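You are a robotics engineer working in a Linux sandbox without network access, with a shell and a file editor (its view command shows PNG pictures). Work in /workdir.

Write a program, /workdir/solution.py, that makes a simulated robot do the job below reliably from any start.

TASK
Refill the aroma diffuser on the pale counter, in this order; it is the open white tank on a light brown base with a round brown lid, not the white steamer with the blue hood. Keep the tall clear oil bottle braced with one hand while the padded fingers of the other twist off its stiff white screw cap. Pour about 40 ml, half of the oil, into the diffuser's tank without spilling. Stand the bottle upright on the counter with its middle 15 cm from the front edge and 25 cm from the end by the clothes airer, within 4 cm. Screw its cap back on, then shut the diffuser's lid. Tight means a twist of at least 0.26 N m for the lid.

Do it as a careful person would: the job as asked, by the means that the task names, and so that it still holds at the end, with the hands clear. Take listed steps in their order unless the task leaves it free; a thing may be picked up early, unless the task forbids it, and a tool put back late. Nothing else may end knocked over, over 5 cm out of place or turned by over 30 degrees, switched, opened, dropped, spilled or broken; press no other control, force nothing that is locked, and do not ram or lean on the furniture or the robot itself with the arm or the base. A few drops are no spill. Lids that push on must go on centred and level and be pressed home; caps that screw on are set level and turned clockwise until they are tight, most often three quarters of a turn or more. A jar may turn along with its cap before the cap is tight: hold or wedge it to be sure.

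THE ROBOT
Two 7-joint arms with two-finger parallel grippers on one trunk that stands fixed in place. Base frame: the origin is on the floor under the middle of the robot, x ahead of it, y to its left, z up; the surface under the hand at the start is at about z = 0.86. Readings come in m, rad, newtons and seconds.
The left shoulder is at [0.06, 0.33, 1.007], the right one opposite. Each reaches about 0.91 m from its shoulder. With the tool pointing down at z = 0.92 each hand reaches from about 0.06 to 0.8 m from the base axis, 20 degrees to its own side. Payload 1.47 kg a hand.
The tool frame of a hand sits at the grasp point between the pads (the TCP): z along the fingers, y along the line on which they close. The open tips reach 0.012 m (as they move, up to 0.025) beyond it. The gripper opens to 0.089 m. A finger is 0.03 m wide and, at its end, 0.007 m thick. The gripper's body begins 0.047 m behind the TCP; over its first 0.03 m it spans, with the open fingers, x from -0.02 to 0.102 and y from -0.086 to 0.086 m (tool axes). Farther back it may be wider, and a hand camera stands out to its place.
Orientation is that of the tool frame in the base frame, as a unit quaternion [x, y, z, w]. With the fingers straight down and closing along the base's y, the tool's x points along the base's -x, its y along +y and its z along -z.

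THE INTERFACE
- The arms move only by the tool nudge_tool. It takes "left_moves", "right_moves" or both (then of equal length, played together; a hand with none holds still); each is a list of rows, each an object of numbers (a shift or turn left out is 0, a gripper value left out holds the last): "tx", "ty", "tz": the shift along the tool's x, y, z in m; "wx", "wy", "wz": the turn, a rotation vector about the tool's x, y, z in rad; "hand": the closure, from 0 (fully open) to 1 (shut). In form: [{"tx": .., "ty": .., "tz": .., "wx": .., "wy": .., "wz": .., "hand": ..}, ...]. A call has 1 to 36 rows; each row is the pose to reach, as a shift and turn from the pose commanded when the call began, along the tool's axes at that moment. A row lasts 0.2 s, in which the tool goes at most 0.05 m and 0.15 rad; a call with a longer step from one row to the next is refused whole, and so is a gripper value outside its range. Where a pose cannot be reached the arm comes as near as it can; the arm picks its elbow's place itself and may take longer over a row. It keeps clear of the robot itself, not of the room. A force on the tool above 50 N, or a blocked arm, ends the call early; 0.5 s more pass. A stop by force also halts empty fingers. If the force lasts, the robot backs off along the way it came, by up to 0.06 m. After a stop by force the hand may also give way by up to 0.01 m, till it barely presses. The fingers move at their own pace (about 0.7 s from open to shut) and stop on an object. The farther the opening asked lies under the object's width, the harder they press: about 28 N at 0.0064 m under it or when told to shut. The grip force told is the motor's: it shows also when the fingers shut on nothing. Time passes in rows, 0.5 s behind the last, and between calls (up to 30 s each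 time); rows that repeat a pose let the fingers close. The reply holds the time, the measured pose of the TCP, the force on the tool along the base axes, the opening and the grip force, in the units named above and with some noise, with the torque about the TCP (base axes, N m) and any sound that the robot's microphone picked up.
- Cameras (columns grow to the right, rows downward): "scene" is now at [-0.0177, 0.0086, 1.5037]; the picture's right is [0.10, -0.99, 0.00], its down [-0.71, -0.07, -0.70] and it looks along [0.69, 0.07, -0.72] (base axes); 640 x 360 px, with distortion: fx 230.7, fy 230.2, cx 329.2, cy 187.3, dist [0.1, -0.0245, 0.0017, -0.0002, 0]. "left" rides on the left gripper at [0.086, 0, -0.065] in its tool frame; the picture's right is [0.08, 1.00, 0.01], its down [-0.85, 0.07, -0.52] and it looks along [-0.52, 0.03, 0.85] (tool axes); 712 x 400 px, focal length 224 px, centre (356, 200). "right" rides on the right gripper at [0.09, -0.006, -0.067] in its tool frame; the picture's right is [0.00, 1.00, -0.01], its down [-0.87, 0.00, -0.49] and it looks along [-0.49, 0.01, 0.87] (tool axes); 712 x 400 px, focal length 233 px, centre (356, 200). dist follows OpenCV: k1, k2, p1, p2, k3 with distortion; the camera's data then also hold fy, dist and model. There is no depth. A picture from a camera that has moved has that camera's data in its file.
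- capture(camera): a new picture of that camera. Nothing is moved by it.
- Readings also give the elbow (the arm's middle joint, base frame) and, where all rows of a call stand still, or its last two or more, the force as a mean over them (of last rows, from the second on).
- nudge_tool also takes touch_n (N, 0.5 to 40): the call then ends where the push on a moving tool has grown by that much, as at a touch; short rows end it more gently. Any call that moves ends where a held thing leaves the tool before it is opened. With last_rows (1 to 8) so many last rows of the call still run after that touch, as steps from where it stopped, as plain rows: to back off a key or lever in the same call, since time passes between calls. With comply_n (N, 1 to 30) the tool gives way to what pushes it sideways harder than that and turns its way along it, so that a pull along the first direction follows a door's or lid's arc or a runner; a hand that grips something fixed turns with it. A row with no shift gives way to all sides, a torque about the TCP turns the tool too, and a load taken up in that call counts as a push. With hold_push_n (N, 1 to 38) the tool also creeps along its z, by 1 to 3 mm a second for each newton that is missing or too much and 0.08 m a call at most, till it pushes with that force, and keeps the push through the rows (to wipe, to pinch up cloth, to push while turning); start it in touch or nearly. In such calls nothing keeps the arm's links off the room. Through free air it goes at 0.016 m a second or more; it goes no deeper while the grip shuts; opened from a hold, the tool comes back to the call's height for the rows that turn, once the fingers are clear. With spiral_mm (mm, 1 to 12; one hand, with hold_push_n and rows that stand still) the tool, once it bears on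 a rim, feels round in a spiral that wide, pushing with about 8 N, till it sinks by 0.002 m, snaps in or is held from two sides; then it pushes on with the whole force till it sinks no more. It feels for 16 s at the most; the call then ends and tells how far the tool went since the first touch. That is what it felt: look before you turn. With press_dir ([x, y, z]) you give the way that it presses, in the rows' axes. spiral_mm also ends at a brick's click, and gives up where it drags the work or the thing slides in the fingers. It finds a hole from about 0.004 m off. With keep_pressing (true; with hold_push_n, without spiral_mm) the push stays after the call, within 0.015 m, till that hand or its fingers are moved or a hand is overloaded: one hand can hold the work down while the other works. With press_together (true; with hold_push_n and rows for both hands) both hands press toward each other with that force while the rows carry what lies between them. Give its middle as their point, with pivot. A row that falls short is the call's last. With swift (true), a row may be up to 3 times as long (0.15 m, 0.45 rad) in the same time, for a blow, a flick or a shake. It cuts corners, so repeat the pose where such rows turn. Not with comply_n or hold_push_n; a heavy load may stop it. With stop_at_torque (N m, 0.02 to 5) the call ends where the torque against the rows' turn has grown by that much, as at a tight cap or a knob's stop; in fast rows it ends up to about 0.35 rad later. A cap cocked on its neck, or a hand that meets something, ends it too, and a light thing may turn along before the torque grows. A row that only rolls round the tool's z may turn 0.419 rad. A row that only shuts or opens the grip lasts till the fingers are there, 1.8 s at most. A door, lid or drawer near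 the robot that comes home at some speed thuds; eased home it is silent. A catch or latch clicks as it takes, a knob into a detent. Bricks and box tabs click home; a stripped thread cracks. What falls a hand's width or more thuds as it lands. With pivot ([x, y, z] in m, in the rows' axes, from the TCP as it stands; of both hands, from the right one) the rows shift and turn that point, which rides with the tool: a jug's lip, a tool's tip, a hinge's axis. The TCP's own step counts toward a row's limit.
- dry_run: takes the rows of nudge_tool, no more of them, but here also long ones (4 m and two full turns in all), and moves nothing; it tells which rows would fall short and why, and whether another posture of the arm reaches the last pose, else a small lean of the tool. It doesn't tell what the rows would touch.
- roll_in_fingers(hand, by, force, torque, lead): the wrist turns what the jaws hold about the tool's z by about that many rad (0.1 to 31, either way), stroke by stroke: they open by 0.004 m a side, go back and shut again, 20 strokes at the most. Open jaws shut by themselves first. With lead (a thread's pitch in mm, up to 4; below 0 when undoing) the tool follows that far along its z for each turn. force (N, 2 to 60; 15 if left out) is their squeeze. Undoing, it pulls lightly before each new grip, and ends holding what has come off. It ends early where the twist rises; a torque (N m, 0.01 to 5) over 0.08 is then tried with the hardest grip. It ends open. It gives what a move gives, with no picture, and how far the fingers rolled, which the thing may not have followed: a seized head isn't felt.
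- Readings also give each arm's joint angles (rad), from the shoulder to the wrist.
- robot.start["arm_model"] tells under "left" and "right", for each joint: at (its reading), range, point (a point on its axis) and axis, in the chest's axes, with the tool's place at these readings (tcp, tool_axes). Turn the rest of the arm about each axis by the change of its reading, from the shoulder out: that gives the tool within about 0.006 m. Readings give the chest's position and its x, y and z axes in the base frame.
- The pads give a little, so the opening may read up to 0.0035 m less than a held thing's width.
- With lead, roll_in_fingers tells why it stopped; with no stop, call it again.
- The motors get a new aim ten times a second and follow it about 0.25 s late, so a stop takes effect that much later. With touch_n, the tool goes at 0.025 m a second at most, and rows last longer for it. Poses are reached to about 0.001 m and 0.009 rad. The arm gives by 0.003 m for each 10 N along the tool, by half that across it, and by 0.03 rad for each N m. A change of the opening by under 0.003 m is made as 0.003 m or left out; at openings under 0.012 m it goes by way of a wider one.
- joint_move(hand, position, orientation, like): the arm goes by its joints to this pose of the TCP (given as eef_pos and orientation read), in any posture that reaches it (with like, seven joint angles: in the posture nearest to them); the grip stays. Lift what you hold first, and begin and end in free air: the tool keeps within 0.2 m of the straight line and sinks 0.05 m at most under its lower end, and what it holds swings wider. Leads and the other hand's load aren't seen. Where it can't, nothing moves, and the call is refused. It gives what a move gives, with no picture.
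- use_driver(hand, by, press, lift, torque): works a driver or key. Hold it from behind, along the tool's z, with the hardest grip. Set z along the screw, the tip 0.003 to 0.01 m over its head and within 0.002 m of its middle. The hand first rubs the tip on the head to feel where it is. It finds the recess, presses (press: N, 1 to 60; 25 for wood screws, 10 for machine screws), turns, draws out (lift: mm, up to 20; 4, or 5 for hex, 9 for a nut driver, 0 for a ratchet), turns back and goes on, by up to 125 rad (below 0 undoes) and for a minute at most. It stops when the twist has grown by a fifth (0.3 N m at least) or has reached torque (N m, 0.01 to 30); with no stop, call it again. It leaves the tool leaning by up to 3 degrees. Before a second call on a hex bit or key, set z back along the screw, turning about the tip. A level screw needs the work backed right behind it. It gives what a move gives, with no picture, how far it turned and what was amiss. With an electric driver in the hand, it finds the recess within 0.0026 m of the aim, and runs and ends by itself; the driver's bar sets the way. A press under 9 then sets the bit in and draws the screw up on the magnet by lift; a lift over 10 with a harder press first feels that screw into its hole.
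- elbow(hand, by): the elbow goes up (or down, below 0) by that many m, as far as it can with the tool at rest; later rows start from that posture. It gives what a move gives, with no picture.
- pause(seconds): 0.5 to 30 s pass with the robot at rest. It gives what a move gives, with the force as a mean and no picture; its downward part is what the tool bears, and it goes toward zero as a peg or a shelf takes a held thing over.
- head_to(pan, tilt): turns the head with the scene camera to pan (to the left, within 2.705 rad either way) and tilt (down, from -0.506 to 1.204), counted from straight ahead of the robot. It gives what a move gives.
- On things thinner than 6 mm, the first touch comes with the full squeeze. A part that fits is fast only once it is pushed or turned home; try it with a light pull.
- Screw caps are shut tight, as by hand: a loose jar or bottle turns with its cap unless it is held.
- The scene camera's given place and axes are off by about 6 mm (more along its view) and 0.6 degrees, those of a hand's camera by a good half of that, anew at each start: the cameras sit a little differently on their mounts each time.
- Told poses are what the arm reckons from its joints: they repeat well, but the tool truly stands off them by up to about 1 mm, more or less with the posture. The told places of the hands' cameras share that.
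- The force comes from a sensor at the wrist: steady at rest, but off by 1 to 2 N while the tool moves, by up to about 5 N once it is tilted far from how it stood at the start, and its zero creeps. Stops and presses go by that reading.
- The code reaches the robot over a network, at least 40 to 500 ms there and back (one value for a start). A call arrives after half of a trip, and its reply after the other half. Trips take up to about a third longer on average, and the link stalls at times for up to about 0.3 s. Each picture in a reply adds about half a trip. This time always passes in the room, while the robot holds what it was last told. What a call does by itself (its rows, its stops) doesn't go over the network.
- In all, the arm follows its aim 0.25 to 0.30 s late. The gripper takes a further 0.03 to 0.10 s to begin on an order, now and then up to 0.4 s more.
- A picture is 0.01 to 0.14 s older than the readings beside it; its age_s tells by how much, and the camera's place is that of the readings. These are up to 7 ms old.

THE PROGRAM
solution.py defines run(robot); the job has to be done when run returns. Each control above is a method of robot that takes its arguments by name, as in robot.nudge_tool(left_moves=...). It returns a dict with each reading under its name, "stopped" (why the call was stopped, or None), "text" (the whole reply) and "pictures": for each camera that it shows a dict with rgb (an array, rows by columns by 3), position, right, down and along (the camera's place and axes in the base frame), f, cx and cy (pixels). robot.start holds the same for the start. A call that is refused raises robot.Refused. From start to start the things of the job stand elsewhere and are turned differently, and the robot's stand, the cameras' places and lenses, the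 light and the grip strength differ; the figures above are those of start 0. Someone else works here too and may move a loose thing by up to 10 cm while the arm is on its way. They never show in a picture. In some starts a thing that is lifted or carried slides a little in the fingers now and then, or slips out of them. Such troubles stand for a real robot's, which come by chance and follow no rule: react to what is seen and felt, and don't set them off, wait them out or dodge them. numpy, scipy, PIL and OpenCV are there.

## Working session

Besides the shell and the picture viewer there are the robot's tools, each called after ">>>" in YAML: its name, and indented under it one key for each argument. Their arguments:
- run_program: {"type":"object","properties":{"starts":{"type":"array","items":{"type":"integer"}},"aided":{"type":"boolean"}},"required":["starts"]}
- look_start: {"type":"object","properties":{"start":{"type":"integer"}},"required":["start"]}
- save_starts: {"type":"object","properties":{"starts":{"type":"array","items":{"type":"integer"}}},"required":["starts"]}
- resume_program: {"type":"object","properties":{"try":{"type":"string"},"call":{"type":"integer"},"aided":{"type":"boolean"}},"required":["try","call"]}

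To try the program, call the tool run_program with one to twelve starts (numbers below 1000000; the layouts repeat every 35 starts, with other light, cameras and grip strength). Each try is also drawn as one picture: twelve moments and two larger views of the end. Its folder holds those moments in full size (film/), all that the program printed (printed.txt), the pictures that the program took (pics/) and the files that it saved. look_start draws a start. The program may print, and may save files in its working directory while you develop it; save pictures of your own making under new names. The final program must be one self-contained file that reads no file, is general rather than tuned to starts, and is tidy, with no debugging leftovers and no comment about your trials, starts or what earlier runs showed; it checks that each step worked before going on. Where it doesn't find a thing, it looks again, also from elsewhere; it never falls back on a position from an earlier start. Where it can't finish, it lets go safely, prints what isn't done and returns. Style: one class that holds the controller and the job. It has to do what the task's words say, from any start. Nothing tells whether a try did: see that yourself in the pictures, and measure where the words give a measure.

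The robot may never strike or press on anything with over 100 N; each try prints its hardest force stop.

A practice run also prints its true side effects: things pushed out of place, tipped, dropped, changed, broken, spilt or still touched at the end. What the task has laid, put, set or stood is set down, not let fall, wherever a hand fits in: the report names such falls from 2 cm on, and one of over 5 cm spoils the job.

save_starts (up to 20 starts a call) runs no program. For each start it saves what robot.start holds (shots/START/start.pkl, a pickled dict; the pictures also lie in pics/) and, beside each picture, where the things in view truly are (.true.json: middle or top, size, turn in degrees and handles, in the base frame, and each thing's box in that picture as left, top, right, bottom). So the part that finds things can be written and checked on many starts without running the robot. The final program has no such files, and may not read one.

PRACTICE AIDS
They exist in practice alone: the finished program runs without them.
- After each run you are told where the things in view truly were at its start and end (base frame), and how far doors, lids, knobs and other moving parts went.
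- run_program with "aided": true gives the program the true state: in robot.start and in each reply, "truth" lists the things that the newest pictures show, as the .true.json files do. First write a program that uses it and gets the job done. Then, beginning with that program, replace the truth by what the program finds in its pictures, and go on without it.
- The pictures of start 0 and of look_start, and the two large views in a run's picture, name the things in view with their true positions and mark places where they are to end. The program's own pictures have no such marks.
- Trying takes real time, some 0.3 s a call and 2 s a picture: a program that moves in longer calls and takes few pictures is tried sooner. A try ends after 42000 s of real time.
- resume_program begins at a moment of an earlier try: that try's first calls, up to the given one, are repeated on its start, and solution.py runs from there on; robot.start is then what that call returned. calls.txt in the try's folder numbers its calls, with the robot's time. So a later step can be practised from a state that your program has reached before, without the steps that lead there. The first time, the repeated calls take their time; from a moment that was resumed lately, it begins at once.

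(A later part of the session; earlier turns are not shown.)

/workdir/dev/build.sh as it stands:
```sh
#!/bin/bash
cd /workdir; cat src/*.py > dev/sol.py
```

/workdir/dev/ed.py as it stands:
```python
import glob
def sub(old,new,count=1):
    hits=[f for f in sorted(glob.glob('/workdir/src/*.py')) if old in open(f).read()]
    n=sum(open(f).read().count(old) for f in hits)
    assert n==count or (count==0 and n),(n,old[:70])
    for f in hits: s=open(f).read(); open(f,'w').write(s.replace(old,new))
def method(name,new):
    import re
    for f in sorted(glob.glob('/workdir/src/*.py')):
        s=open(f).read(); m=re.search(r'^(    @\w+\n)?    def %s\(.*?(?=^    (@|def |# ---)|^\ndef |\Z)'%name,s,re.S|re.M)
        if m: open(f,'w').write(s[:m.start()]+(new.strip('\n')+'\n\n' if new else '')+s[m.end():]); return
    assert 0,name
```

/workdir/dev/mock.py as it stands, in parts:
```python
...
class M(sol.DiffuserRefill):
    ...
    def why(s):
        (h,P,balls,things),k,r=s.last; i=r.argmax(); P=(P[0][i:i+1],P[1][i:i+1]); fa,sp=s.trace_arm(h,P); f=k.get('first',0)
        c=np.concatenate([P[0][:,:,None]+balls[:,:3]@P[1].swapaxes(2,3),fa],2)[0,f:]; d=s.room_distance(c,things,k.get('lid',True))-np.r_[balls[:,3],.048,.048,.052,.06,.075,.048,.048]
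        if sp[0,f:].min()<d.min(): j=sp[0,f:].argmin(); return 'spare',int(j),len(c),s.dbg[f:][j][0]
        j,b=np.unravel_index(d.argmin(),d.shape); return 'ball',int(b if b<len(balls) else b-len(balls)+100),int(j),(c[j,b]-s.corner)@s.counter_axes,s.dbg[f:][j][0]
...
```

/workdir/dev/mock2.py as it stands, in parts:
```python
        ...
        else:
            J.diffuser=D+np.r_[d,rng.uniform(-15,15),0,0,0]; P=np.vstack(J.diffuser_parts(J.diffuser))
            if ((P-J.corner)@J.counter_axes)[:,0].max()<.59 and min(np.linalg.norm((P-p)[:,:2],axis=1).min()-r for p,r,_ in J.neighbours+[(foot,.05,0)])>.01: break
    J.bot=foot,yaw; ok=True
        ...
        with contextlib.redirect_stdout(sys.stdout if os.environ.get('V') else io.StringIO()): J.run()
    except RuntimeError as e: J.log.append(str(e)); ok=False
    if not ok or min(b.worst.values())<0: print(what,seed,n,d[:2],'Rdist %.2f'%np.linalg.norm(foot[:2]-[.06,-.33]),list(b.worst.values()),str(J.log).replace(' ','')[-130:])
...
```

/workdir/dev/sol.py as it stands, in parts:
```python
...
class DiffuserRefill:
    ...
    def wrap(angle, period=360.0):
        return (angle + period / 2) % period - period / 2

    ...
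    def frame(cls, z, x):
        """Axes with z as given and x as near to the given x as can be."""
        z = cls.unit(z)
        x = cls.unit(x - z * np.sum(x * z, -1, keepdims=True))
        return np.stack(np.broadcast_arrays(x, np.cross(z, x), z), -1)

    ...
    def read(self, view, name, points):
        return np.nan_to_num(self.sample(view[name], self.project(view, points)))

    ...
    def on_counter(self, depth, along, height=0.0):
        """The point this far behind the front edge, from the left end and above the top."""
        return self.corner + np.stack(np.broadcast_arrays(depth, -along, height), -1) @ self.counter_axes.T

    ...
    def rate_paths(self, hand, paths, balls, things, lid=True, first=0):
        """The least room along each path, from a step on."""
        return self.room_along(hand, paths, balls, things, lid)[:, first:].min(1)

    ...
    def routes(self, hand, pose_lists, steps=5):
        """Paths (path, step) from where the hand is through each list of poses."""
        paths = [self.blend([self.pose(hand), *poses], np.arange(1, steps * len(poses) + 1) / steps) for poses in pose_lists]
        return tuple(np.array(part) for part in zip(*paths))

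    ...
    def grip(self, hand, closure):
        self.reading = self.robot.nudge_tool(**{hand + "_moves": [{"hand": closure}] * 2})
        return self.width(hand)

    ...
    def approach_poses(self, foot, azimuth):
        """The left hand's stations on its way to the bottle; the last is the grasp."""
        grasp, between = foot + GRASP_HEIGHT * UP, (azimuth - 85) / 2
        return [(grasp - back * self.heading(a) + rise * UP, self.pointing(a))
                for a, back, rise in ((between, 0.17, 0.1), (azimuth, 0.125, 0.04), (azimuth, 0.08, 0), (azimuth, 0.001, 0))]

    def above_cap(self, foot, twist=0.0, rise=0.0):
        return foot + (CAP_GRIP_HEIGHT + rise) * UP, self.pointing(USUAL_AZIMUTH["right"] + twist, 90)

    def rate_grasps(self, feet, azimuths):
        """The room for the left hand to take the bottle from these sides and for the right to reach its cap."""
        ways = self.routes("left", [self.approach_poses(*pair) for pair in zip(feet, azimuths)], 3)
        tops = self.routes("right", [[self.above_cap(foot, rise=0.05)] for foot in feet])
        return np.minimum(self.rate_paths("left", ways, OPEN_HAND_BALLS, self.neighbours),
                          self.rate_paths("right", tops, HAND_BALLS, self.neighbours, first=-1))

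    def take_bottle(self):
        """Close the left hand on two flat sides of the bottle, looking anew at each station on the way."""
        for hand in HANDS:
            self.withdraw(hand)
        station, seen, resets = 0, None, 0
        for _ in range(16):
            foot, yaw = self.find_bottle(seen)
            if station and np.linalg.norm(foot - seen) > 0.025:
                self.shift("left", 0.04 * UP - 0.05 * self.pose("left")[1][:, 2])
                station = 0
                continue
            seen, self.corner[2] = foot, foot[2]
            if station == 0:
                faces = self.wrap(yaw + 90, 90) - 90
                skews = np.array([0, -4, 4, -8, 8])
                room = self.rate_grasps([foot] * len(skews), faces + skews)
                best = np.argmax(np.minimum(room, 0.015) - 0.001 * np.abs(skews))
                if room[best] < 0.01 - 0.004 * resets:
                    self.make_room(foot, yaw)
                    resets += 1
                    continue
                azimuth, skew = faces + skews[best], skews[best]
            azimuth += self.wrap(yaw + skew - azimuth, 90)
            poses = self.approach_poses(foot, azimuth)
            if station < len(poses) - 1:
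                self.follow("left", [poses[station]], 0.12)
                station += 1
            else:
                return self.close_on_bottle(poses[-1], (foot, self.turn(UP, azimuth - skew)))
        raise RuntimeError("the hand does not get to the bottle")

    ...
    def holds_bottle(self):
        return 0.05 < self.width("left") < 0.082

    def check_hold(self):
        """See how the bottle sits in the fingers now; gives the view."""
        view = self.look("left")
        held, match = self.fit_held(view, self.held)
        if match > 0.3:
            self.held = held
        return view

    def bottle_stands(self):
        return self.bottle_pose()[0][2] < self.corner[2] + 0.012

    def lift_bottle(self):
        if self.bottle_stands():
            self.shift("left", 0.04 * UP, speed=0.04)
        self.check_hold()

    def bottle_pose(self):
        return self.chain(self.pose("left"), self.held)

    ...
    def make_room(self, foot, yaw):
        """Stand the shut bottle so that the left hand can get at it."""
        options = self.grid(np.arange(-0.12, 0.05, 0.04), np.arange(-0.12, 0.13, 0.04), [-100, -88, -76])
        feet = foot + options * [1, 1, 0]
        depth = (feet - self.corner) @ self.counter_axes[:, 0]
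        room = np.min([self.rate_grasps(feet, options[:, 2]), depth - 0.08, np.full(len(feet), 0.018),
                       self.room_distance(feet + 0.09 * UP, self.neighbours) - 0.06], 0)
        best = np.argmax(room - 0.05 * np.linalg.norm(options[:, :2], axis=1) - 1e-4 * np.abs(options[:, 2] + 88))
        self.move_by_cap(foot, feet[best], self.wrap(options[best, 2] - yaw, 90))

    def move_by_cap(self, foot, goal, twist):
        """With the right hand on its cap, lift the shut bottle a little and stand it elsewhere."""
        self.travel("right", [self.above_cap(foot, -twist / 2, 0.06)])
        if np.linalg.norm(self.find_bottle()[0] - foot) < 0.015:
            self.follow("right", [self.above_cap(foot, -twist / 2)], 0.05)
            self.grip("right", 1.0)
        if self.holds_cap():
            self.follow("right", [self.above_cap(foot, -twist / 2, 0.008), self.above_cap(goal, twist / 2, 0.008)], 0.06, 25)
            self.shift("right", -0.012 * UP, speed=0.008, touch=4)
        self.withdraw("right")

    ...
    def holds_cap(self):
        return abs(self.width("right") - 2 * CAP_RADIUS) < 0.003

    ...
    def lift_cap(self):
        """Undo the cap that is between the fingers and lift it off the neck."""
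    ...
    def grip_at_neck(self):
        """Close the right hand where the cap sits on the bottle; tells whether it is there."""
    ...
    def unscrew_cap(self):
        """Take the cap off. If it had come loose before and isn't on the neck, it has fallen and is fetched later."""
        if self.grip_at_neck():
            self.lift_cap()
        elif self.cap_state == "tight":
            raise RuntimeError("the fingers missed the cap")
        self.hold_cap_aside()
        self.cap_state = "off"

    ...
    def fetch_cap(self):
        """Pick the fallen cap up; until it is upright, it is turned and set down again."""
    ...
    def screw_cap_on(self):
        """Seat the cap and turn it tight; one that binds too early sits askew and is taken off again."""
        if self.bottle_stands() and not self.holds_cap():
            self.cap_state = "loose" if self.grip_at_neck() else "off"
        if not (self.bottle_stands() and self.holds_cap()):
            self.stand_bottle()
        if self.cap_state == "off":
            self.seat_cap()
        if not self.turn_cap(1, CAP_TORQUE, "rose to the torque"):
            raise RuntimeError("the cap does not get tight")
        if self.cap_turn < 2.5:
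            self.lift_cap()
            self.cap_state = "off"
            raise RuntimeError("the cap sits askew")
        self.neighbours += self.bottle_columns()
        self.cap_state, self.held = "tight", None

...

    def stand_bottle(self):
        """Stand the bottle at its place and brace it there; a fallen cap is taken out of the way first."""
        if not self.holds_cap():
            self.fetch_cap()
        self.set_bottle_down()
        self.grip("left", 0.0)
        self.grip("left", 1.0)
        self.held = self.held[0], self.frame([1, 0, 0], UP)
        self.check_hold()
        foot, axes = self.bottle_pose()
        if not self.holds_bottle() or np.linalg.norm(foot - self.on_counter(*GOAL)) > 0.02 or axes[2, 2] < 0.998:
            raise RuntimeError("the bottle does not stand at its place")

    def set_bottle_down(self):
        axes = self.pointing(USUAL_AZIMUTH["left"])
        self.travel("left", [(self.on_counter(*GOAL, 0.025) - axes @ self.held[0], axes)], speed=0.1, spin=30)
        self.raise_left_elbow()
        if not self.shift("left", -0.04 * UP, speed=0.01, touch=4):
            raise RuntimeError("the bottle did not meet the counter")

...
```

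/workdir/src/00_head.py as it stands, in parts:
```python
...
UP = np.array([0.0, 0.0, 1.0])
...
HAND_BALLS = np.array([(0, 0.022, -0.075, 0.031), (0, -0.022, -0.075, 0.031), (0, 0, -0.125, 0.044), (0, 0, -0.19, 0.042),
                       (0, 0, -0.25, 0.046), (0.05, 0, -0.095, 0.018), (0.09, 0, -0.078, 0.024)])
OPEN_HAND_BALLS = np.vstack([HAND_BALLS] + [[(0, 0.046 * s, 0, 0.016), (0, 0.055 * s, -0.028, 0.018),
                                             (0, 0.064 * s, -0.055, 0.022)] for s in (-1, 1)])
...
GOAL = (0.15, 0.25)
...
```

```bash
cd /workdir/dev; python - <<'E'
from ed import *
method("rate_grasps",'''
    def rate_grasps(self, feet, azimuths):
        """The room for the left hand to take the bottle at these places from these sides."""
        ways = self.routes("left", [self.approach_poses(*pair) for pair in zip(feet, azimuths)], 3)
        return self.rate_paths("left", ways, OPEN_HAND_BALLS, self.neighbours)

    def reaches_cap(self, feet):
        """Whether the right hand gets above the cap of the bottle at each of these places."""
        tops = self.routes("right", [[self.above_cap(foot, rise=0.05)] for foot in feet])
        return self.rate_paths("right", tops, HAND_BALLS, self.neighbours, first=-1) > 0.013
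''')
sub("""                faces = self.wrap(yaw + 90, 90) - 90
                skews = np.array([0, -4, 4, -8, 8])
                room = self.rate_grasps([foot] * len(skews), faces + skews)
                best = np.argmax(np.minimum(room, 0.015) - 0.001 * np.abs(skews))
                if room[best] < 0.01 - 0.004 * resets:
                    self.make_room(foot, yaw)
                    resets += 1
                    continue
                azimuth, skew = faces + skews[best], skews[best]
""","""                azimuth, skew, room = self.choose_grasp(foot, yaw, 8)
                if room < 0.01:
                    if resets < 3 and self.reaches_cap([foot])[0]:
                        self.make_room(foot, yaw)
                        resets += 1
                        continue
                    azimuth, skew, room = self.choose_grasp(foot, yaw, 36)
                if room < 0:
                    raise RuntimeError("there is no room to take the bottle")
""")
sub("""    def take_bottle(self):""",'''    def choose_grasp(self, foot, yaw, limit):
        """The left hand's azimuth, its skew against the bottle's flat sides, up to a limit, and its room."""
        skews = np.arange(-limit, limit + 1, 4)
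        azimuths = self.wrap(yaw + 90, 90) - 90 + skews
        room = self.rate_grasps([foot] * len(skews), azimuths)
        best = np.argmax(np.minimum(room, 0.015) - 0.008 * np.abs(skews) / limit)
        return azimuths[best], skews[best], room[best]

    def take_bottle(self):''')
sub("""depth - 0.08, np.full(len(feet), 0.018),""","""depth - 0.08, np.where(self.reaches_cap(feet), 0.018, -1),""")
sub("self.above_cap(foot, -twist / 2, 0.06)","self.above_cap(foot, -twist / 2, 0.05)")
method("stand_bottle",'''
    def stand_bottle(self):
        """Stand the open bottle at its place; a fallen cap is taken out of the way first."""
        if not self.holds_cap():
            self.fetch_cap()
        self.brace_at_goal()

    def brace_at_goal(self):
        """Set the bottle down at its place, let it settle on its foot and hold it again."""
        self.set_bottle_down()
        self.grip("left", 0.0)
        self.grip("left", 1.0)
        self.held = self.held[0], self.frame([1, 0, 0], UP)
        self.check_hold()
        foot, axes = self.bottle_pose()
        if not self.holds_bottle() or np.linalg.norm(foot - self.on_counter(*GOAL)) > 0.02 or axes[2, 2] < 0.998:
            raise RuntimeError("the bottle does not stand at its place")
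''')
sub("""        if self.grip_at_neck():
            self.lift_cap()""","""        if self.cap_state == "tight" and not (self.bottle_stands() and self.reaches_cap([self.bottle_pose()[0]])[0]):
            self.lift_bottle()
            self.brace_at_goal()
        if self.grip_at_neck():
            self.lift_cap()""")
E
./build.sh; (python mock2.py b 2 > /tmp/o1 2>&1 & python mock2.py b 3 > /tmp/o2 2>&1; wait); cat /tmp/o1 /tmp/o2; V=1 python mock2.py d 1 7;  V=1 python mock2.py d 2 20 24; V=1 python mock2.py b 2 17
```

```text
b 2 0 [-0.    0.06] Rdist 0.47 [59, 18, 59, 21, 4, 59, -25] [('pour',21,[-14,-90,42,0,12,0,0,0]),('right',26,90,20,'')]
b 2 14 [0.09 0.  ] Rdist 0.66 [59] ['thereisnoroomtotakethebottle']
b 2 17 [-0.05 -0.08] Rdist 0.48 [59, 18, 57, 21, 4, 27, -91] [('pour',22,[-9,-90,42,0,12,0,0,0]),('right',42,66,29,'')]
end
b 3 9 [ 0.07 -0.01] Rdist 0.56 [59, 17, 48, 17, 4, 52, -1] [('pour',20,[-20,-63,42,0,12,0,0,0]),('right',27,90,50,'')]
end
  plan left 5 0 ('spare', 10, 12, array([ 0.14,  0.39,  0.45,  2.3 ,  2.63,  1.06, -3.05]))
d 1 7 [-0.05  0.06] Rdist 0.52 [59, 18, 59, 19, 4] [('reset',[-4.0,-0.0],-38),('pour',20,[25,-8,42,0,13,0,0,0]),'therighthandhasnoroomtomove']
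end
  plan left 5 -36 ('ball', 9, 6, array([ 0.36, -0.22,  0.09]), array([ 0.07,  0.68,  0.1 ,  1.73,  1.42,  1.63, -2.4 ]))
    shut_lid left -146 ('spare', 4, 16, array([-0.61, -0.12,  1.17,  1.85,  0.13,  0.58, -0.03]))
Done; about 40 ml of oil are left in the bottle.
d 2 20 [-0.03  0.09] Rdist 0.51 [59, 19, 29, 20, 4, 35, -146] [('reset',[-4.0,0.0],27),('pour',20,[-30,-90,42,0,12,0,0,0]),('left',41,90,59,'')]
    shut_lid left -35 ('ball', 104, 30, array([-0.11,  0.26,  0.04]), array([-1.91,  2.02,  1.98,  2.69, -0.51,  1.04, -0.73]))
    shut_lid left -35 ('ball', 104, 1, array([-0.11,  0.26,  0.04]), array([-1.91,  2.02,  1.98,  2.69, -0.51,  1.04, -0.73]))
Done; about 40 ml of oil are left in the bottle.
d 2 24 [-0.06  0.05] Rdist 0.51 [59, 16, 42, 17, 4, 49, -35] [('pour',20,[29,-90,43,0,12,0,0,0]),('left',25,-90,59,'')]
end
    shut_lid right -91 ('spare', 5, 14, array([ 1.54, -0.27, -1.23,  1.88,  0.87,  0.63, -1.35]))
Done; about 40 ml of oil are left in the bottle.
b 2 17 [-0.05 -0.08] Rdist 0.48 [59, 18, 57, 21, 4, 27, -91] [('pour',22,[-9,-90,42,0,12,0,0,0]),('right',42,66,29,'')]
end
```

```bash
cd /workdir/dev; python - <<'E'
s=open('mock2.py').read()
s=s.replace("""        else:
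            J.diffuser=D+np.r_[d,rng.uniform(-15,15),0,0,0];""","""        else:
            if what=='r': d=rng.uniform(-.03,.03,3)*[1,1,0]; yaw=rng.uniform(0,90)
            J.diffuser=D+np.r_[d,rng.uniform(-15,15)*(12 if what=='r' else 1),0,0,0];""")
s=s.replace("J.log.append(str(e)); ok=False","J.log.append(str(e)); ok=False; os.environ.get('V') and print(traceback.format_exc(),J.why(),J.reading['right_joint angles'])")
open('mock2.py','w').write(s)
E
V=1 python mock2.py d 1 7 | tail -8 | cut -c1-200; (for s in 1 2; do python mock2.py r $s; done > /tmp/o1 2>&1 & for s in 3 4; do python mock2.py r $s; done > /tmp/o2 2>&1; wait); cat /tmp/o1 /tmp/o2
```

```text
    self.travel("right", [self.on_neck(0.05)], speed=0.12)
    ~~~~~~~~~~~^^^^^^^^^^^^^^^^^^^^^^^^^^^^^^^^^^^^^^^^^^^
  File "/workdir/dev/sol.py", line 717, in travel
    raise RuntimeError(f"the {hand} hand has no room to move")
RuntimeError: the right hand has no room to move
 ('spare', 11, 12, array([ 3.05, -0.63, -1.84,  1.21, -0.61,  1.71, -1.2 ])) [ 1.75 -0.63 -1.03  1.73 -0.54  1.74 -2.38]
d 1 7 [-0.05  0.06] Rdist 0.52 [59, 18, 59, 19, 4] [('reset',[-4.0,-0.0],-38),('pour',20,[25,-8,42,0,13,0,0,0]),'therighthandhasnoroomtomove']
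end
r 1 33 [0.01 0.02] Rdist 0.47 [59, 11, 51, 12, 4, 57, -70] [('pour',21,[-25,-90,42,0,12,0,0,0]),('left',30,90,70,'')]
end
r 2 5 [0.   0.02] Rdist 0.50 [59, 18, 59, -1, 4, 59, 4] [('reset',[-4.0,4.0],-16),('pour',20,[42,-39,95,0,12,0,0,0]),('right',52,-90,70,'')]
r 2 11 [-0.01 -0.03] Rdist 0.47 [59, 19, 59, -10, 4, 59, 4] [('pour',10,[-108,31,42,0,9,-22,1,11]),('right',28,-90,59,'')]
r 2 14 [0.01 0.03] Rdist 0.58 [59, 19, 40, 21, 4] [('reset',[-4.0,-4.0],-35),('pour',22,[-25,-90,42,0,12,0,0,0]),'therighthandhasnoroomtomove']
r 2 19 [0.01 0.02] Rdist 0.47 [59, 18, 59, 19, 4, 59, -73] [('reset',[0.0,0.0],-34),('pour',19,[-25,-90,43,0,12,0,0,0]),('right',31,90,50,'')]
r 2 33 [0.02 0.01] Rdist 0.47 [59, 18, 47, 20, 4, 53, -41] [('reset',[0.0,-0.0],19),('pour',20,[-29,-90,45,0,12,0,0,0]),('left',23,-90,10,'')]
end
r 3 4 [-0.02 -0.02] Rdist 0.50 [59, 18, 52, 21] [('reset',[-8.0,-0.0],27),('pour',22,[40,0,42,0,12,0,0,0]),'thelefthandhasnoroomtomove']
r 3 13 [0.   0.01] Rdist 0.41 [59, 18, 59, 21, 4, 59, -95] [('pour',22,[11,0,42,0,12,0,0,0]),('right',57,-90,59,'')]
r 3 15 [0.02 0.01] Rdist 0.49 [59, 19, 59, 15, 4, 51, -43] [('reset',[-0.0,0.0],-34),('pour',19,[-82,5,42,14,12,0,7,6]),('right',33,-90,59,'')]
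r 3 18 [0.02 0.02] Rdist 0.54 [59, 18, 59, 21, 4, 57, -146] [('pour',21,[-23,-79,42,0,12,0,0,0]),('left',25,90,59,'')]
r 3 28 [-0.02  0.02] Rdist 0.52 [59, 18, 51, 12, 4, 57, -187] [('pour',20,[-19,0,42,0,12,0,2,0]),('left',6,90,59,'')]
r 3 29 [-0.01  0.02] Rdist 0.48 [59, 18, 59, 20, 4, 59, -34] [('pour',20,[-8,-90,43,0,12,0,0,0]),('left',18,-66,39,'')]
r 3 33 [ 0.02 -0.02] Rdist 0.47 [59, 19, 50, 19, 4, 56, -17] [('reset',[-0.0,-0.0],-23),('pour',20,[-20,-90,42,0,12,0,0,0]),('right',36,90,59,'')]
end
r 4 4 [-0.03  0.  ] Rdist 0.50 [59, 18, 47, -1, 4, 53, 4] [('reset',[-4.0,0.0],6),('pour',20,[-69,0,42,0,12,1,6,3]),('left',33,90,50,'')]
r 4 14 [-0.01 -0.01] Rdist 0.58 [59, 19, 22, 21, 4] [('reset',[-8.0,-0.0],-14),('pour',21,[-32,-90,42,0,12,0,0,0]),'therighthandhasnoroomtomove']
r 4 22 [-0.    0.03] Rdist 0.52 [59, 18, 55, 19, 4, 59, -7] [('pour',19,[-13,-90,42,0,12,0,0,0]),('left',29,-82,50,'')]
r 4 34 [-0.02 -0.01] Rdist 0.53 [59, 18, 59, 20, 4, 55, -135] [('pour',20,[26,-90,42,0,12,0,0,0]),('left',30,-90,50,'')]
end
```

```bash
cd /workdir; ls; ls src dev | head -120; wc -l src/*; cat dev/build.sh dev/mk.sh
```

```text
__pycache__
dev
pics
runs
shots
solution.py
src
start0
view
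dev:
base.py
build.sh
e1.py
e2.py
e3.py
e4.py
ed.py
harness.py
held_set.pkl
k1.py
k2.py
k3.py
k4.py
kin.py
lay.py
lg.sh
mall.sh
mk.sh
mock.py
mock2.py
modes.py
mont.py
old_lid.txt
old_spot.txt
pl.sh
rj.py
sol.py
summ.py
summ2.py
t1.py
t10.py
t11.py
t12.py
t13.py
t14.py
t15.py
t16.py
t17.py
t18.py
t19.py
t2.py
t20.py
t21.py
t22.py
t23.py
t24.py
t25.py
t26.py
t27.py
t28.py
t29.py
t3.py
t30.py
t31.py
t4.py
t5.py
t6.py
t7.py
t8.py
t9.py
tr.sh
x1.py
x2.py
x3.py
x4.py

src:
00_head.py
05_init.py
10_geom.py
20_views.py
30_room.py
35_bottle.py
37_cap.py
40_arm.py
45_motion.py
50_take.py
55_cap.py
58_oil.py
60_pour.py
70_lid.py
80_job.py
   81 src/00_head.py
   20 src/05_init.py
   74 src/10_geom.py
  100 src/20_views.py
  127 src/30_room.py
   97 src/35_bottle.py
   50 src/37_cap.py
   72 src/40_arm.py
  126 src/45_motion.py
  209 src/50_take.py
  149 src/55_cap.py
   28 src/58_oil.py
  136 src/60_pour.py
   79 src/70_lid.py
   50 src/80_job.py
 1398 total
#!/bin/bash
cd /workdir; cat src/*.py > dev/sol.py
#!/bin/bash
# dev build: mk.sh "DRY=1, FROM='x', TRY='007_start0'"
cd /workdir; cat src/*.py > dev/sol.py; (cat dev/sol.py; echo; echo "CFG = dict($1)"; cat dev/harness.py) > solution.py; python -m py_compile solution.py
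```

```bash
cd /workdir; cat src/40_arm* src/45_motion*
```

```text
    # ------------------------------------------------------------------ what the arms can reach

    def arm_frames(self, hand, joints):
        """Tool poses, joint points and joint axes for rows of joint angles."""
        model, chest = self.robot.start["arm_model"][hand], np.array(self.robot.start["chest position"])
        axes, shift, points, lines = np.tile(np.eye(3), (len(joints), 1, 1)), chest, [], []
        for point, axis, angles in zip(model["point"], self.unit(model["axis"]), (joints - model["at"]).T):
            points.append(axes @ point + shift)
            lines.append(axes @ axis)
            cross, angles = np.cross(np.eye(3), axis), angles[:, None, None]
            axes = axes @ (np.eye(3) + np.sin(angles) * cross + (1 - np.cos(angles)) * (cross @ cross))
            shift = points[-1] - axes @ point
        tool = axes @ model["tcp"] + shift, axes @ np.transpose(model["tool_axes"])
        return tool, np.stack(points, 1), np.stack(lines, 1)

    def trace_arm(self, hand, paths):
        """Follow paths (path, step) from the present posture: forearm points, and the reach to spare in m."""
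        low, high = np.transpose(self.robot.start["arm_model"][hand]["range"])
        joints = np.tile(self.reading[hand + "_joint angles"], (len(paths[0]), 1))
        traced, spare = [], []
        for position, axes in zip(paths[0].swapaxes(0, 1), paths[1].swapaxes(0, 1)):
            joints[:, 3] = np.maximum(joints[:, 3], STRAIGHT_ELBOW)
            for _ in range(4):
                tool, points, lines = self.arm_frames(hand, joints)
                error = np.c_[position - tool[0], 0.125 * np.cross(tool[1], axes, axis=1).sum(2)]
                rates = np.concatenate([np.cross(lines, tool[0][:, None] - points), 0.25 * lines], 2)
                step = (rates @ np.linalg.solve(rates.swapaxes(1, 2) @ rates + 2e-4 * np.eye(6), error[..., None]))[..., 0]
                joints = np.clip(joints + step / np.maximum(1, 3 * np.abs(step).max(1, keepdims=True)), low, high)
            forearm = np.linspace(points[:, 4], points[:, 3], 5, axis=1)
            traced.append(np.concatenate([forearm, forearm[:, :2] + 0.065 * lines[:, 5:6]], 1))
            stretch = np.linalg.norm(points[:, 4] - points[:, 0], axis=1)
            spare.append(np.min([0.2 * np.minimum(joints - low, high - joints).min(1), ARM_SPAN - stretch,
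                                 0.06 - 10 * np.linalg.norm(error, axis=1)], 0))
        return np.stack(traced, 1), np.stack(spare, 1)

    @staticmethod
    def outside(*gaps):
        """Distance from a solid, given those from its faces."""
        gaps = np.array(gaps)
        return np.linalg.norm(np.maximum(gaps, 0), axis=0) + np.minimum(gaps.max(0), 0)

    def lid_distance(self, points, angle):
        x, y, z = np.moveaxis(self.place(self.inverse(self.lid_pose(angle)), points), -1, 0)
        cone = np.hypot(x + HINGE[0], y) - np.interp(z, *zip(*LID_PROFILE)), -z, z - LID_PROFILE[-1][0]
        tab = np.abs(x + TAB_ROOT) - (TAB_END - TAB_ROOT), np.abs(y) - 0.014, np.abs(z) - TAB_BACK
        return np.minimum(self.outside(*cone), self.outside(*tab))

    def room_distance(self, points, things, lid=True):
        """Distance of points from the furniture, the diffuser and upright things (place, radius, height)."""
        depth, left, height = np.moveaxis((points - self.corner) @ self.counter_axes, -1, 0)
        gaps = [height, WALL_DEPTH - depth, self.outside(SHELF[0] - depth, -left - SHELF[1], SHELF[2] - height),
                self.outside(AIRER_GAP - left, -depth), np.linalg.norm(points[..., :2], axis=-1) - TRUNK_RADIUS]
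        gaps += [self.outside(np.linalg.norm((points - place)[..., :2], axis=-1) - radius, height - top)
                 for place, radius, top in things]
        local = self.place(self.inverse(self.diffuser_poses(self.diffuser)[0]), points)
        gaps += [self.outside(np.linalg.norm(local[..., :2], squareness, -1) - half, local[..., 2] - top)
                 for half, top, squareness in ((0.065, 0.046, 8), (0.051, RIM_HEIGHT, 4))]
        if lid:
            gaps.append(self.lid_distance(points, self.diffuser[4]))
        return np.min(gaps, 0)

    def room_along(self, hand, paths, balls, things, lid=True):
        """The room (path, step), in m, that paths leave to the arm and to balls on the tool."""
        forearm, spare = self.trace_arm(hand, paths)
        centres = np.concatenate([paths[0][:, :, None] + balls[:, :3] @ paths[1].swapaxes(2, 3), forearm], 2)
        radii = np.r_[balls[:, 3], FOREARM_RADII]
        return np.minimum((self.room_distance(centres, things, lid) - radii).min(2), spare)

    def rate_paths(self, hand, paths, balls, things, lid=True, first=0):
        """The least room along each path, from a step on."""
        return self.room_along(hand, paths, balls, things, lid)[:, first:].min(1)

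    # ------------------------------------------------------------------ moving

    @staticmethod
    def angle_between(first, second):
        return np.degrees(Rotation.from_matrix(first.T @ second).magnitude())

    def is_at(self, hand, pose):
        position, axes = self.pose(hand)
        return np.linalg.norm(position - pose[0]) < 0.015 and self.angle_between(axes, pose[1]) < 5

    @staticmethod
    def blend(poses, shares):
        """The poses at fractional indices into a list of poses."""
        marks = np.arange(len(poses))
        positions = np.transpose([np.interp(shares, marks, column) for column in zip(*(p for p, _ in poses))])
        return positions, Slerp(marks, Rotation.from_matrix([axes for _, axes in poses]))(shares).as_matrix()

    def routes(self, hand, pose_lists, steps=5):
        """Paths (path, step) from where the hand is through each list of poses."""
        paths = [self.blend([self.pose(hand), *poses], np.arange(1, steps * len(poses) + 1) / steps) for poses in pose_lists]
        return tuple(np.array(part) for part in zip(*paths))

    def follow(self, hand, poses, speed=0.18, spin=36.0, touch=None, rest=1):
        """Go through the poses, easing in and out. With a touch force, tells whether that ended the move."""
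        poses = [self.pose(hand), *poses]
        times = np.cumsum([0] + [1e-4 + max(np.linalg.norm(b[0] - a[0]) / speed, self.angle_between(a[1], b[1]) / spin)
                                 for a, b in zip(poses, poses[1:])])
        marks = np.linspace(0, times[-1], int(times[-1] / (29 * ROW_TIME)) + 2)
        for begin, end in zip(marks, marks[1:]):
            count = int((end - begin) / ROW_TIME) + 3
            pace = np.minimum(np.minimum(np.arange(1, count + 1), np.arange(count, 0, -1)), 3)
            moments = begin + (end - begin) * np.cumsum([*pace] + [0] * rest) / pace.sum()
            shifts, turns = self.chain(self.inverse(self.pose(hand)),
                                       self.blend(poses, np.interp(moments, times, np.arange(len(poses)))))
            rows = [dict(zip(("tx", "ty", "tz", "wx", "wy", "wz"), row))
                    for row in np.c_[shifts, Rotation.from_matrix(turns).as_rotvec()].tolist()]
            self.reading = self.robot.nudge_tool(**{hand + "_moves": rows}, **({"touch_n": touch} if touch else {}))
            if self.reading["stopped"]:
                if touch and "force on the tool changed" in self.reading["stopped"]:
                    return True
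                raise RuntimeError(self.reading["stopped"])
        if not self.is_at(hand, poses[-1]):
            raise RuntimeError(f"the {hand} hand did not get where it should")
        return False

    def shift(self, hand, by, **options):
        position, axes = self.pose(hand)
        return self.follow(hand, [(position + by, axes)], **options)

    def grip(self, hand, closure):
        self.reading = self.robot.nudge_tool(**{hand + "_moves": [{"hand": closure}] * 2})
        return self.width(hand)

    def width(self, hand):
        return self.reading[hand + "_grip_width"]

    def pointing(self, azimuth, dip=0.0):
        """Tool axes with the fingers along this heading; the camera is on top, or below past a dip of 90."""
        return self.frame(self.heading(azimuth, dip), self.heading(azimuth, np.subtract(dip, 90)))

    def ways(self, hand, targets, rises=(0, 0.06, 0.12)):
        """Paths (path, step) to each of some pointing poses, the target of each path, and the cost of its detour.

        They swing round either way, may arch upward, and may point the fingers down while they swing.
        """
        def aims(axes):
            return self.azimuth(axes[..., 1]) + 90, np.degrees(np.arctan2(-axes[..., 2, 2], axes[..., 2, 0]))

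        start, axes = self.pose(hand)
        choice, long_way, rise, steep = self.grid(range(len(targets)), [0, 1], rises, [0, 1]).T[..., None]
        ends, end_axes = (np.array(part)[choice.astype(int)] for part in zip(*targets))
        (azimuth, dip), (end_azimuth, end_dip) = aims(axes), aims(end_axes)
        swing = self.wrap(end_azimuth - azimuth)
        swing -= long_way * np.copysign(360, swing)
        shares = np.arange(1, 13) / 12
        middle = np.minimum(4 * np.minimum(shares, 1 - shares), 1)
        dips = dip + (end_dip - dip) * shares
        positions = start + (ends - start) * shares[:, None] + (rise * middle)[..., None] * UP
        axes = self.pointing(azimuth + swing * np.clip(shares + steep * (shares - 0.5), 0, 1),
                             dips + steep * middle * (90 - dips))
        return (positions, axes), choice[:, 0].astype(int), (0.001 * steep + 2e-5 * np.abs(swing) + 0.02 * rise)[:, 0]

    def travel(self, hand, targets, **options):
        """Take a hand to the first of some pointing poses that has room, by a way that has room too."""
        balls, things = OPEN_HAND_BALLS, list(self.neighbours)
        if self.held and hand == "left":
            balls = self.loaded_balls()
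        elif self.held:
            things += self.bottle_columns()
        paths, choice, detour = self.ways(hand, targets)
        room = self.room_along(hand, paths, balls, things)
        cramped_start = max(-room[:, 0].max(), 0)
        room = np.min(room + cramped_start * np.linspace(1, 0, room.shape[1]), 1)
        best = np.argmax(np.minimum(room, 0.02) - 0.001 * choice - detour)
        if room[best] < -0.01:
            raise RuntimeError(f"the {hand} hand has no room to move")
        self.follow(hand, list(zip(paths[0][best], paths[1][best])), **options)

    def post(self, hand):
        """A hand's waiting pose, from which its camera overlooks the work."""
        depth, along, height, dip = POSTS[hand]
        return self.on_counter(depth, along, height), self.pointing(USUAL_AZIMUTH[hand], dip)

    def withdraw(self, hand):
        """Open a hand, draw it back and take it to its post."""
        if self.width(hand) < 0.08:
            self.grip(hand, 0.0)
        if not self.is_at(hand, self.post(hand)):
            position, axes = self.pose(hand)
            if position[2] < self.corner[2] + 0.24:
                self.shift(hand, -DRAW_BACK[hand] * axes[:, 2], speed=0.06)
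            self.travel(hand, [self.post(hand)])
            if hand == "left":
                self.raise_left_elbow()

    def unwind_right_arm(self):
        """Where the right wrist has got bent backward, give the arm its usual posture again in free air."""
        position, axes = self.on_counter(0.12, 0.6, 0.36), self.pointing(USUAL_AZIMUTH["right"], 40)
        self.travel("right", [(position, axes)])
        if self.reading["right_joint angles"][5] < 0:
            self.reading = self.robot.joint_move(hand="right", position=position.tolist(), like=list(RIGHT_POSTURE),
                                                 orientation=Rotation.from_matrix(axes).as_quat().tolist())

    def raise_left_elbow(self):
        self.reading = self.robot.elbow(hand="left", by=0.3)
```

```bash
cd /workdir; cat src/55_cap* src/80_job*
```

```text
    # ------------------------------------------------------------------ the cap

    def on_neck(self, rise=0.0):
        """The right hand's pose on the cap of the held bottle, or so far above it."""
        return self.place(self.bottle_pose(), self.neck_offset + (CAP_GRIP_HEIGHT + rise) * UP), self.pointing(140, 90)

    def holds_cap(self):
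        return abs(self.width("right") - 2 * CAP_RADIUS) < 0.003

    def turn_cap(self, sense, torque, wanted):
        """Roll the cap in the fingers; tells whether that ended for the wanted reason."""
        self.reading = self.robot.roll_in_fingers(hand="right", by=12 * sense, force=60, lead=CAP_LEAD * sense, torque=torque)
        self.cap_turn += self.reading["fingers rolled"]
        return wanted in (self.reading["stopped"] or "")

    def lift_cap(self):
        """Undo the cap that is between the fingers and lift it off the neck."""
        if not self.turn_cap(-1, 2.0, "come off"):
            raise RuntimeError("the cap did not come off")
        self.cap_state, self.cap_turn = "loose", 0.0
        self.neck_offset = self.place(self.inverse(self.bottle_pose()), self.pose("right")[0]) * [1, 1, 0]
        self.grip("right", 1.0)
        if self.shift("right", 0.04 * UP, touch=10) or not self.holds_cap():
            raise RuntimeError("the cap could not be lifted")

    def grip_at_neck(self):
        """Close the right hand where the cap sits on the bottle; tells whether it is there."""
        self.withdraw("right")
        self.travel("right", [self.on_neck(0.05)])
        self.follow("right", [self.on_neck()], 0.05)
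        self.grip("right", 1.0)
        if not self.holds_cap():
            self.withdraw("right")
        return self.holds_cap()

    def unscrew_cap(self):
        """Take the cap off. If it had come loose before and isn't on the neck, it has fallen and is fetched later."""
        if self.cap_state == "tight" and not (self.bottle_stands() and self.reaches_cap([self.bottle_pose()[0]])[0]):
            self.lift_bottle()
            self.brace_at_goal()
        if self.grip_at_neck():
            self.lift_cap()
        elif self.cap_state == "tight":
            raise RuntimeError("the fingers missed the cap")
        self.hold_cap_aside()
        self.cap_state = "off"

    def hold_cap_aside(self):
        """Keep the cap upright out of the way, with the diffuser in view beside the fingers."""
        place = self.on_counter(0.2, 0.6, 0.28)
        azimuths = self.azimuth(self.diffuser[:3] - place) + np.array([135, 125, 115, 100])
        self.travel("right", [(place, axes) for axes in self.pointing(azimuths, 90)], speed=0.12)

    def put_cap_down(self, azimuths=(60, 30, 90), dip=90):
        """Set the cap on the counter with the hand pointing this way."""
        self.travel("right", [(self.on_counter(*CAP_SPOT, 0.06), axes) for axes in self.pointing(azimuths, dip)])
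        self.shift("right", -0.05 * UP, speed=0.015, touch=3)
        self.grip("right", 0.0)
        self.shift("right", 0.06 * UP)

    def look_down(self, place, height):
        """A view of the right camera straight down on a place, from this height over the counter."""
        eye, mount = np.r_[place[:2], self.corner[2] + height], self.inverse(self.mounts["right"])[0]
        self.travel("right", [(eye - axes @ mount, axes) for axes in self.pointing([60, 20, 100, -20], 60)])
        return self.look("right")

    def find_cap(self):
        """Centre and axis, toward the closed end, of the cap that lies on the counter."""
        for depth, along in ((0.22, 0.45), (0.2, 0.68), (0.2, 0.28), (0.36, 0.52), (0.1, 0.55), (0.15, 0.88)):
            centre, _, match = self.spot_cap(self.look_down(self.on_counter(depth, along), 0.4))
            if match > 0.22:
                views = [self.look_down(centre - 0.1 * self.heading(azimuth), 0.28) for azimuth in (0, 90)]
                centre, axis, match = self.fit_cap(views, centre)
                if match > 0.5:
                    return centre, self.closed_end(views, centre, axis)
        raise RuntimeError("the fallen cap was not found")

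    def pick_cap_up(self):
        """Take the cap off the counter, if possible so that raising the fingers rights it; gives its axis in the hand."""
        self.grip("right", 0.0)
        centre, axis = self.find_cap()
        if abs(axis[2]) > 0.5:
            aims = self.grid([90] if axis[2] > 0 else [115, 105], [70, 115, 25, 160, -20])
        else:
            aims = np.vstack([self.grid([110, 90], [0, -15, 15]), self.grid([90], [180, 165, 195])]) + [0, self.azimuth(axis)]
        above = np.r_[centre[:2], self.corner[2] + 0.068]
        self.travel("right", [(above, self.pointing(azimuth, dip)) for dip, azimuth in aims])
        if self.fit_cap([self.look("right")], centre)[2] > 0.35:
            if not self.shift("right", -0.04 * UP, touch=5):
                self.grip("right", 1.0)
            self.shift("right", 0.04 * UP, speed=0.06)
        return axis @ self.pose("right")[1]

    def fetch_cap(self):
        """Pick the fallen cap up; until it is upright, it is turned and set down again."""
        self.lift_bottle()
        self.travel("left", [(self.on_counter(0.18, 0.09, 0.2), self.pointing(USUAL_AZIMUTH["left"]))], speed=0.1)
        for _ in range(6):
            toward_camera, _, toward_tips = self.pick_cap_up()
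            if not self.holds_cap():
                continue
            if toward_tips < -0.9:
                return self.hold_cap_aside()
            if toward_camera < -0.5:
                self.put_cap_down((170, 10), 90)
            else:
                self.put_cap_down(dip=25)
                self.unwind_right_arm()
        raise RuntimeError("the fallen cap could not be picked up")

    def seat_cap(self):
        """Lower the cap over the neck. Where it lands on the rim, the torque tells which way to go."""
        offset = self.neck_offset
        self.travel("right", [self.on_neck(0.05)], speed=0.12)
        for _ in range(10):
            self.follow("right", [self.on_neck(0.042)], 0.05, rest=3)
            free = np.array(self.reading["right_ft_torque"])
            self.follow("right", [self.on_neck(-0.014)], 0.01, touch=5)
            if not self.holds_cap():
                raise RuntimeError("the cap has slipped from the fingers")
            if self.pose("right")[0][2] < self.on_neck(0.013)[0][2]:
                self.cap_state = "loose"
                return
            self.shift("right", -0.005 * UP, speed=0.01, rest=3)
            lean = np.cross(UP, np.array(self.reading["right_ft_torque"]) - free)
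            self.shift("right", 0.01 * UP, speed=0.03)
            self.neck_offset = self.neck_offset + 0.0015 * self.unit(lean) @ self.bottle_pose()[1]
        self.neck_offset = offset
        self.shift("right", 0.03 * UP)
        self.put_cap_down()
        raise RuntimeError("the cap does not go over the neck")

    def screw_cap_on(self):
        """Seat the cap and turn it tight; one that binds too early sits askew and is taken off again."""
        if self.bottle_stands() and not self.holds_cap():
            self.cap_state = "loose" if self.grip_at_neck() else "off"
        if not (self.bottle_stands() and self.holds_cap()):
            self.stand_bottle()
        if self.cap_state == "off":
            self.seat_cap()
        if not self.turn_cap(1, CAP_TORQUE, "rose to the torque"):
            raise RuntimeError("the cap does not get tight")
        if self.cap_turn < 2.5:
            self.lift_cap()
            self.cap_state = "off"
            raise RuntimeError("the cap sits askew")
        self.neighbours += self.bottle_columns()
        self.cap_state, self.held = "tight", None

    # ------------------------------------------------------------------ the job

    def check_bottle_place(self):
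        """See that the bottle still stands at its place, and put it back there if it has been moved."""
        goal = self.on_counter(*GOAL)
        for _ in range(3):
            self.withdraw("right")
            foot, _ = self.find_bottle()
            if np.linalg.norm(foot - goal) < 0.025:
                return
            self.move_by_cap(foot, goal, 0)
        raise RuntimeError("the bottle stands too far from its place")

    def let_go(self):
        """Set down what the hands hold and take them clear, as far as that can be done."""
        for hand in HANDS[::-1]:
            try:
                if hand == "right" and self.cap_state == "off" and self.holds_cap():
                    self.put_cap_down()
                if hand == "left" and self.held and not self.bottle_stands():
                    self.set_bottle_down()
                self.withdraw(hand)
            except (RuntimeError, self.robot.Refused) as trouble:
                print(f"The {hand} hand could not be taken clear: {trouble}")

    def attempt(self, step):
        """Do a step, anew from where things are if it goes wrong; gives the last trouble if it never works."""
        for _ in range(5):
            try:
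                return step()
            except (RuntimeError, self.robot.Refused) as error:
                trouble = str(error)
        return trouble

    def run(self):
        steps = (("find the things", self.survey), ("brace the bottle", self.take_bottle),
                 ("unscrew the cap", self.unscrew_cap), ("pour the oil", self.pour_oil),
                 ("stand the bottle", self.stand_bottle), ("screw the cap on", self.screw_cap_on),
                 ("shut the lid", self.shut_lid), ("check the bottle's place", self.check_bottle_place))
        for index, (_, step) in enumerate(steps):
            trouble = self.attempt(step)
            if trouble:
                self.let_go()
                print(f"Not done: {', '.join(name for name, _ in steps[index:])}. Reason: {trouble}")
                return
        print(f"Done; about {self.oil:.0f} ml of oil are left in the bottle.")


def run(robot):
    DiffuserRefill(robot).run()
```

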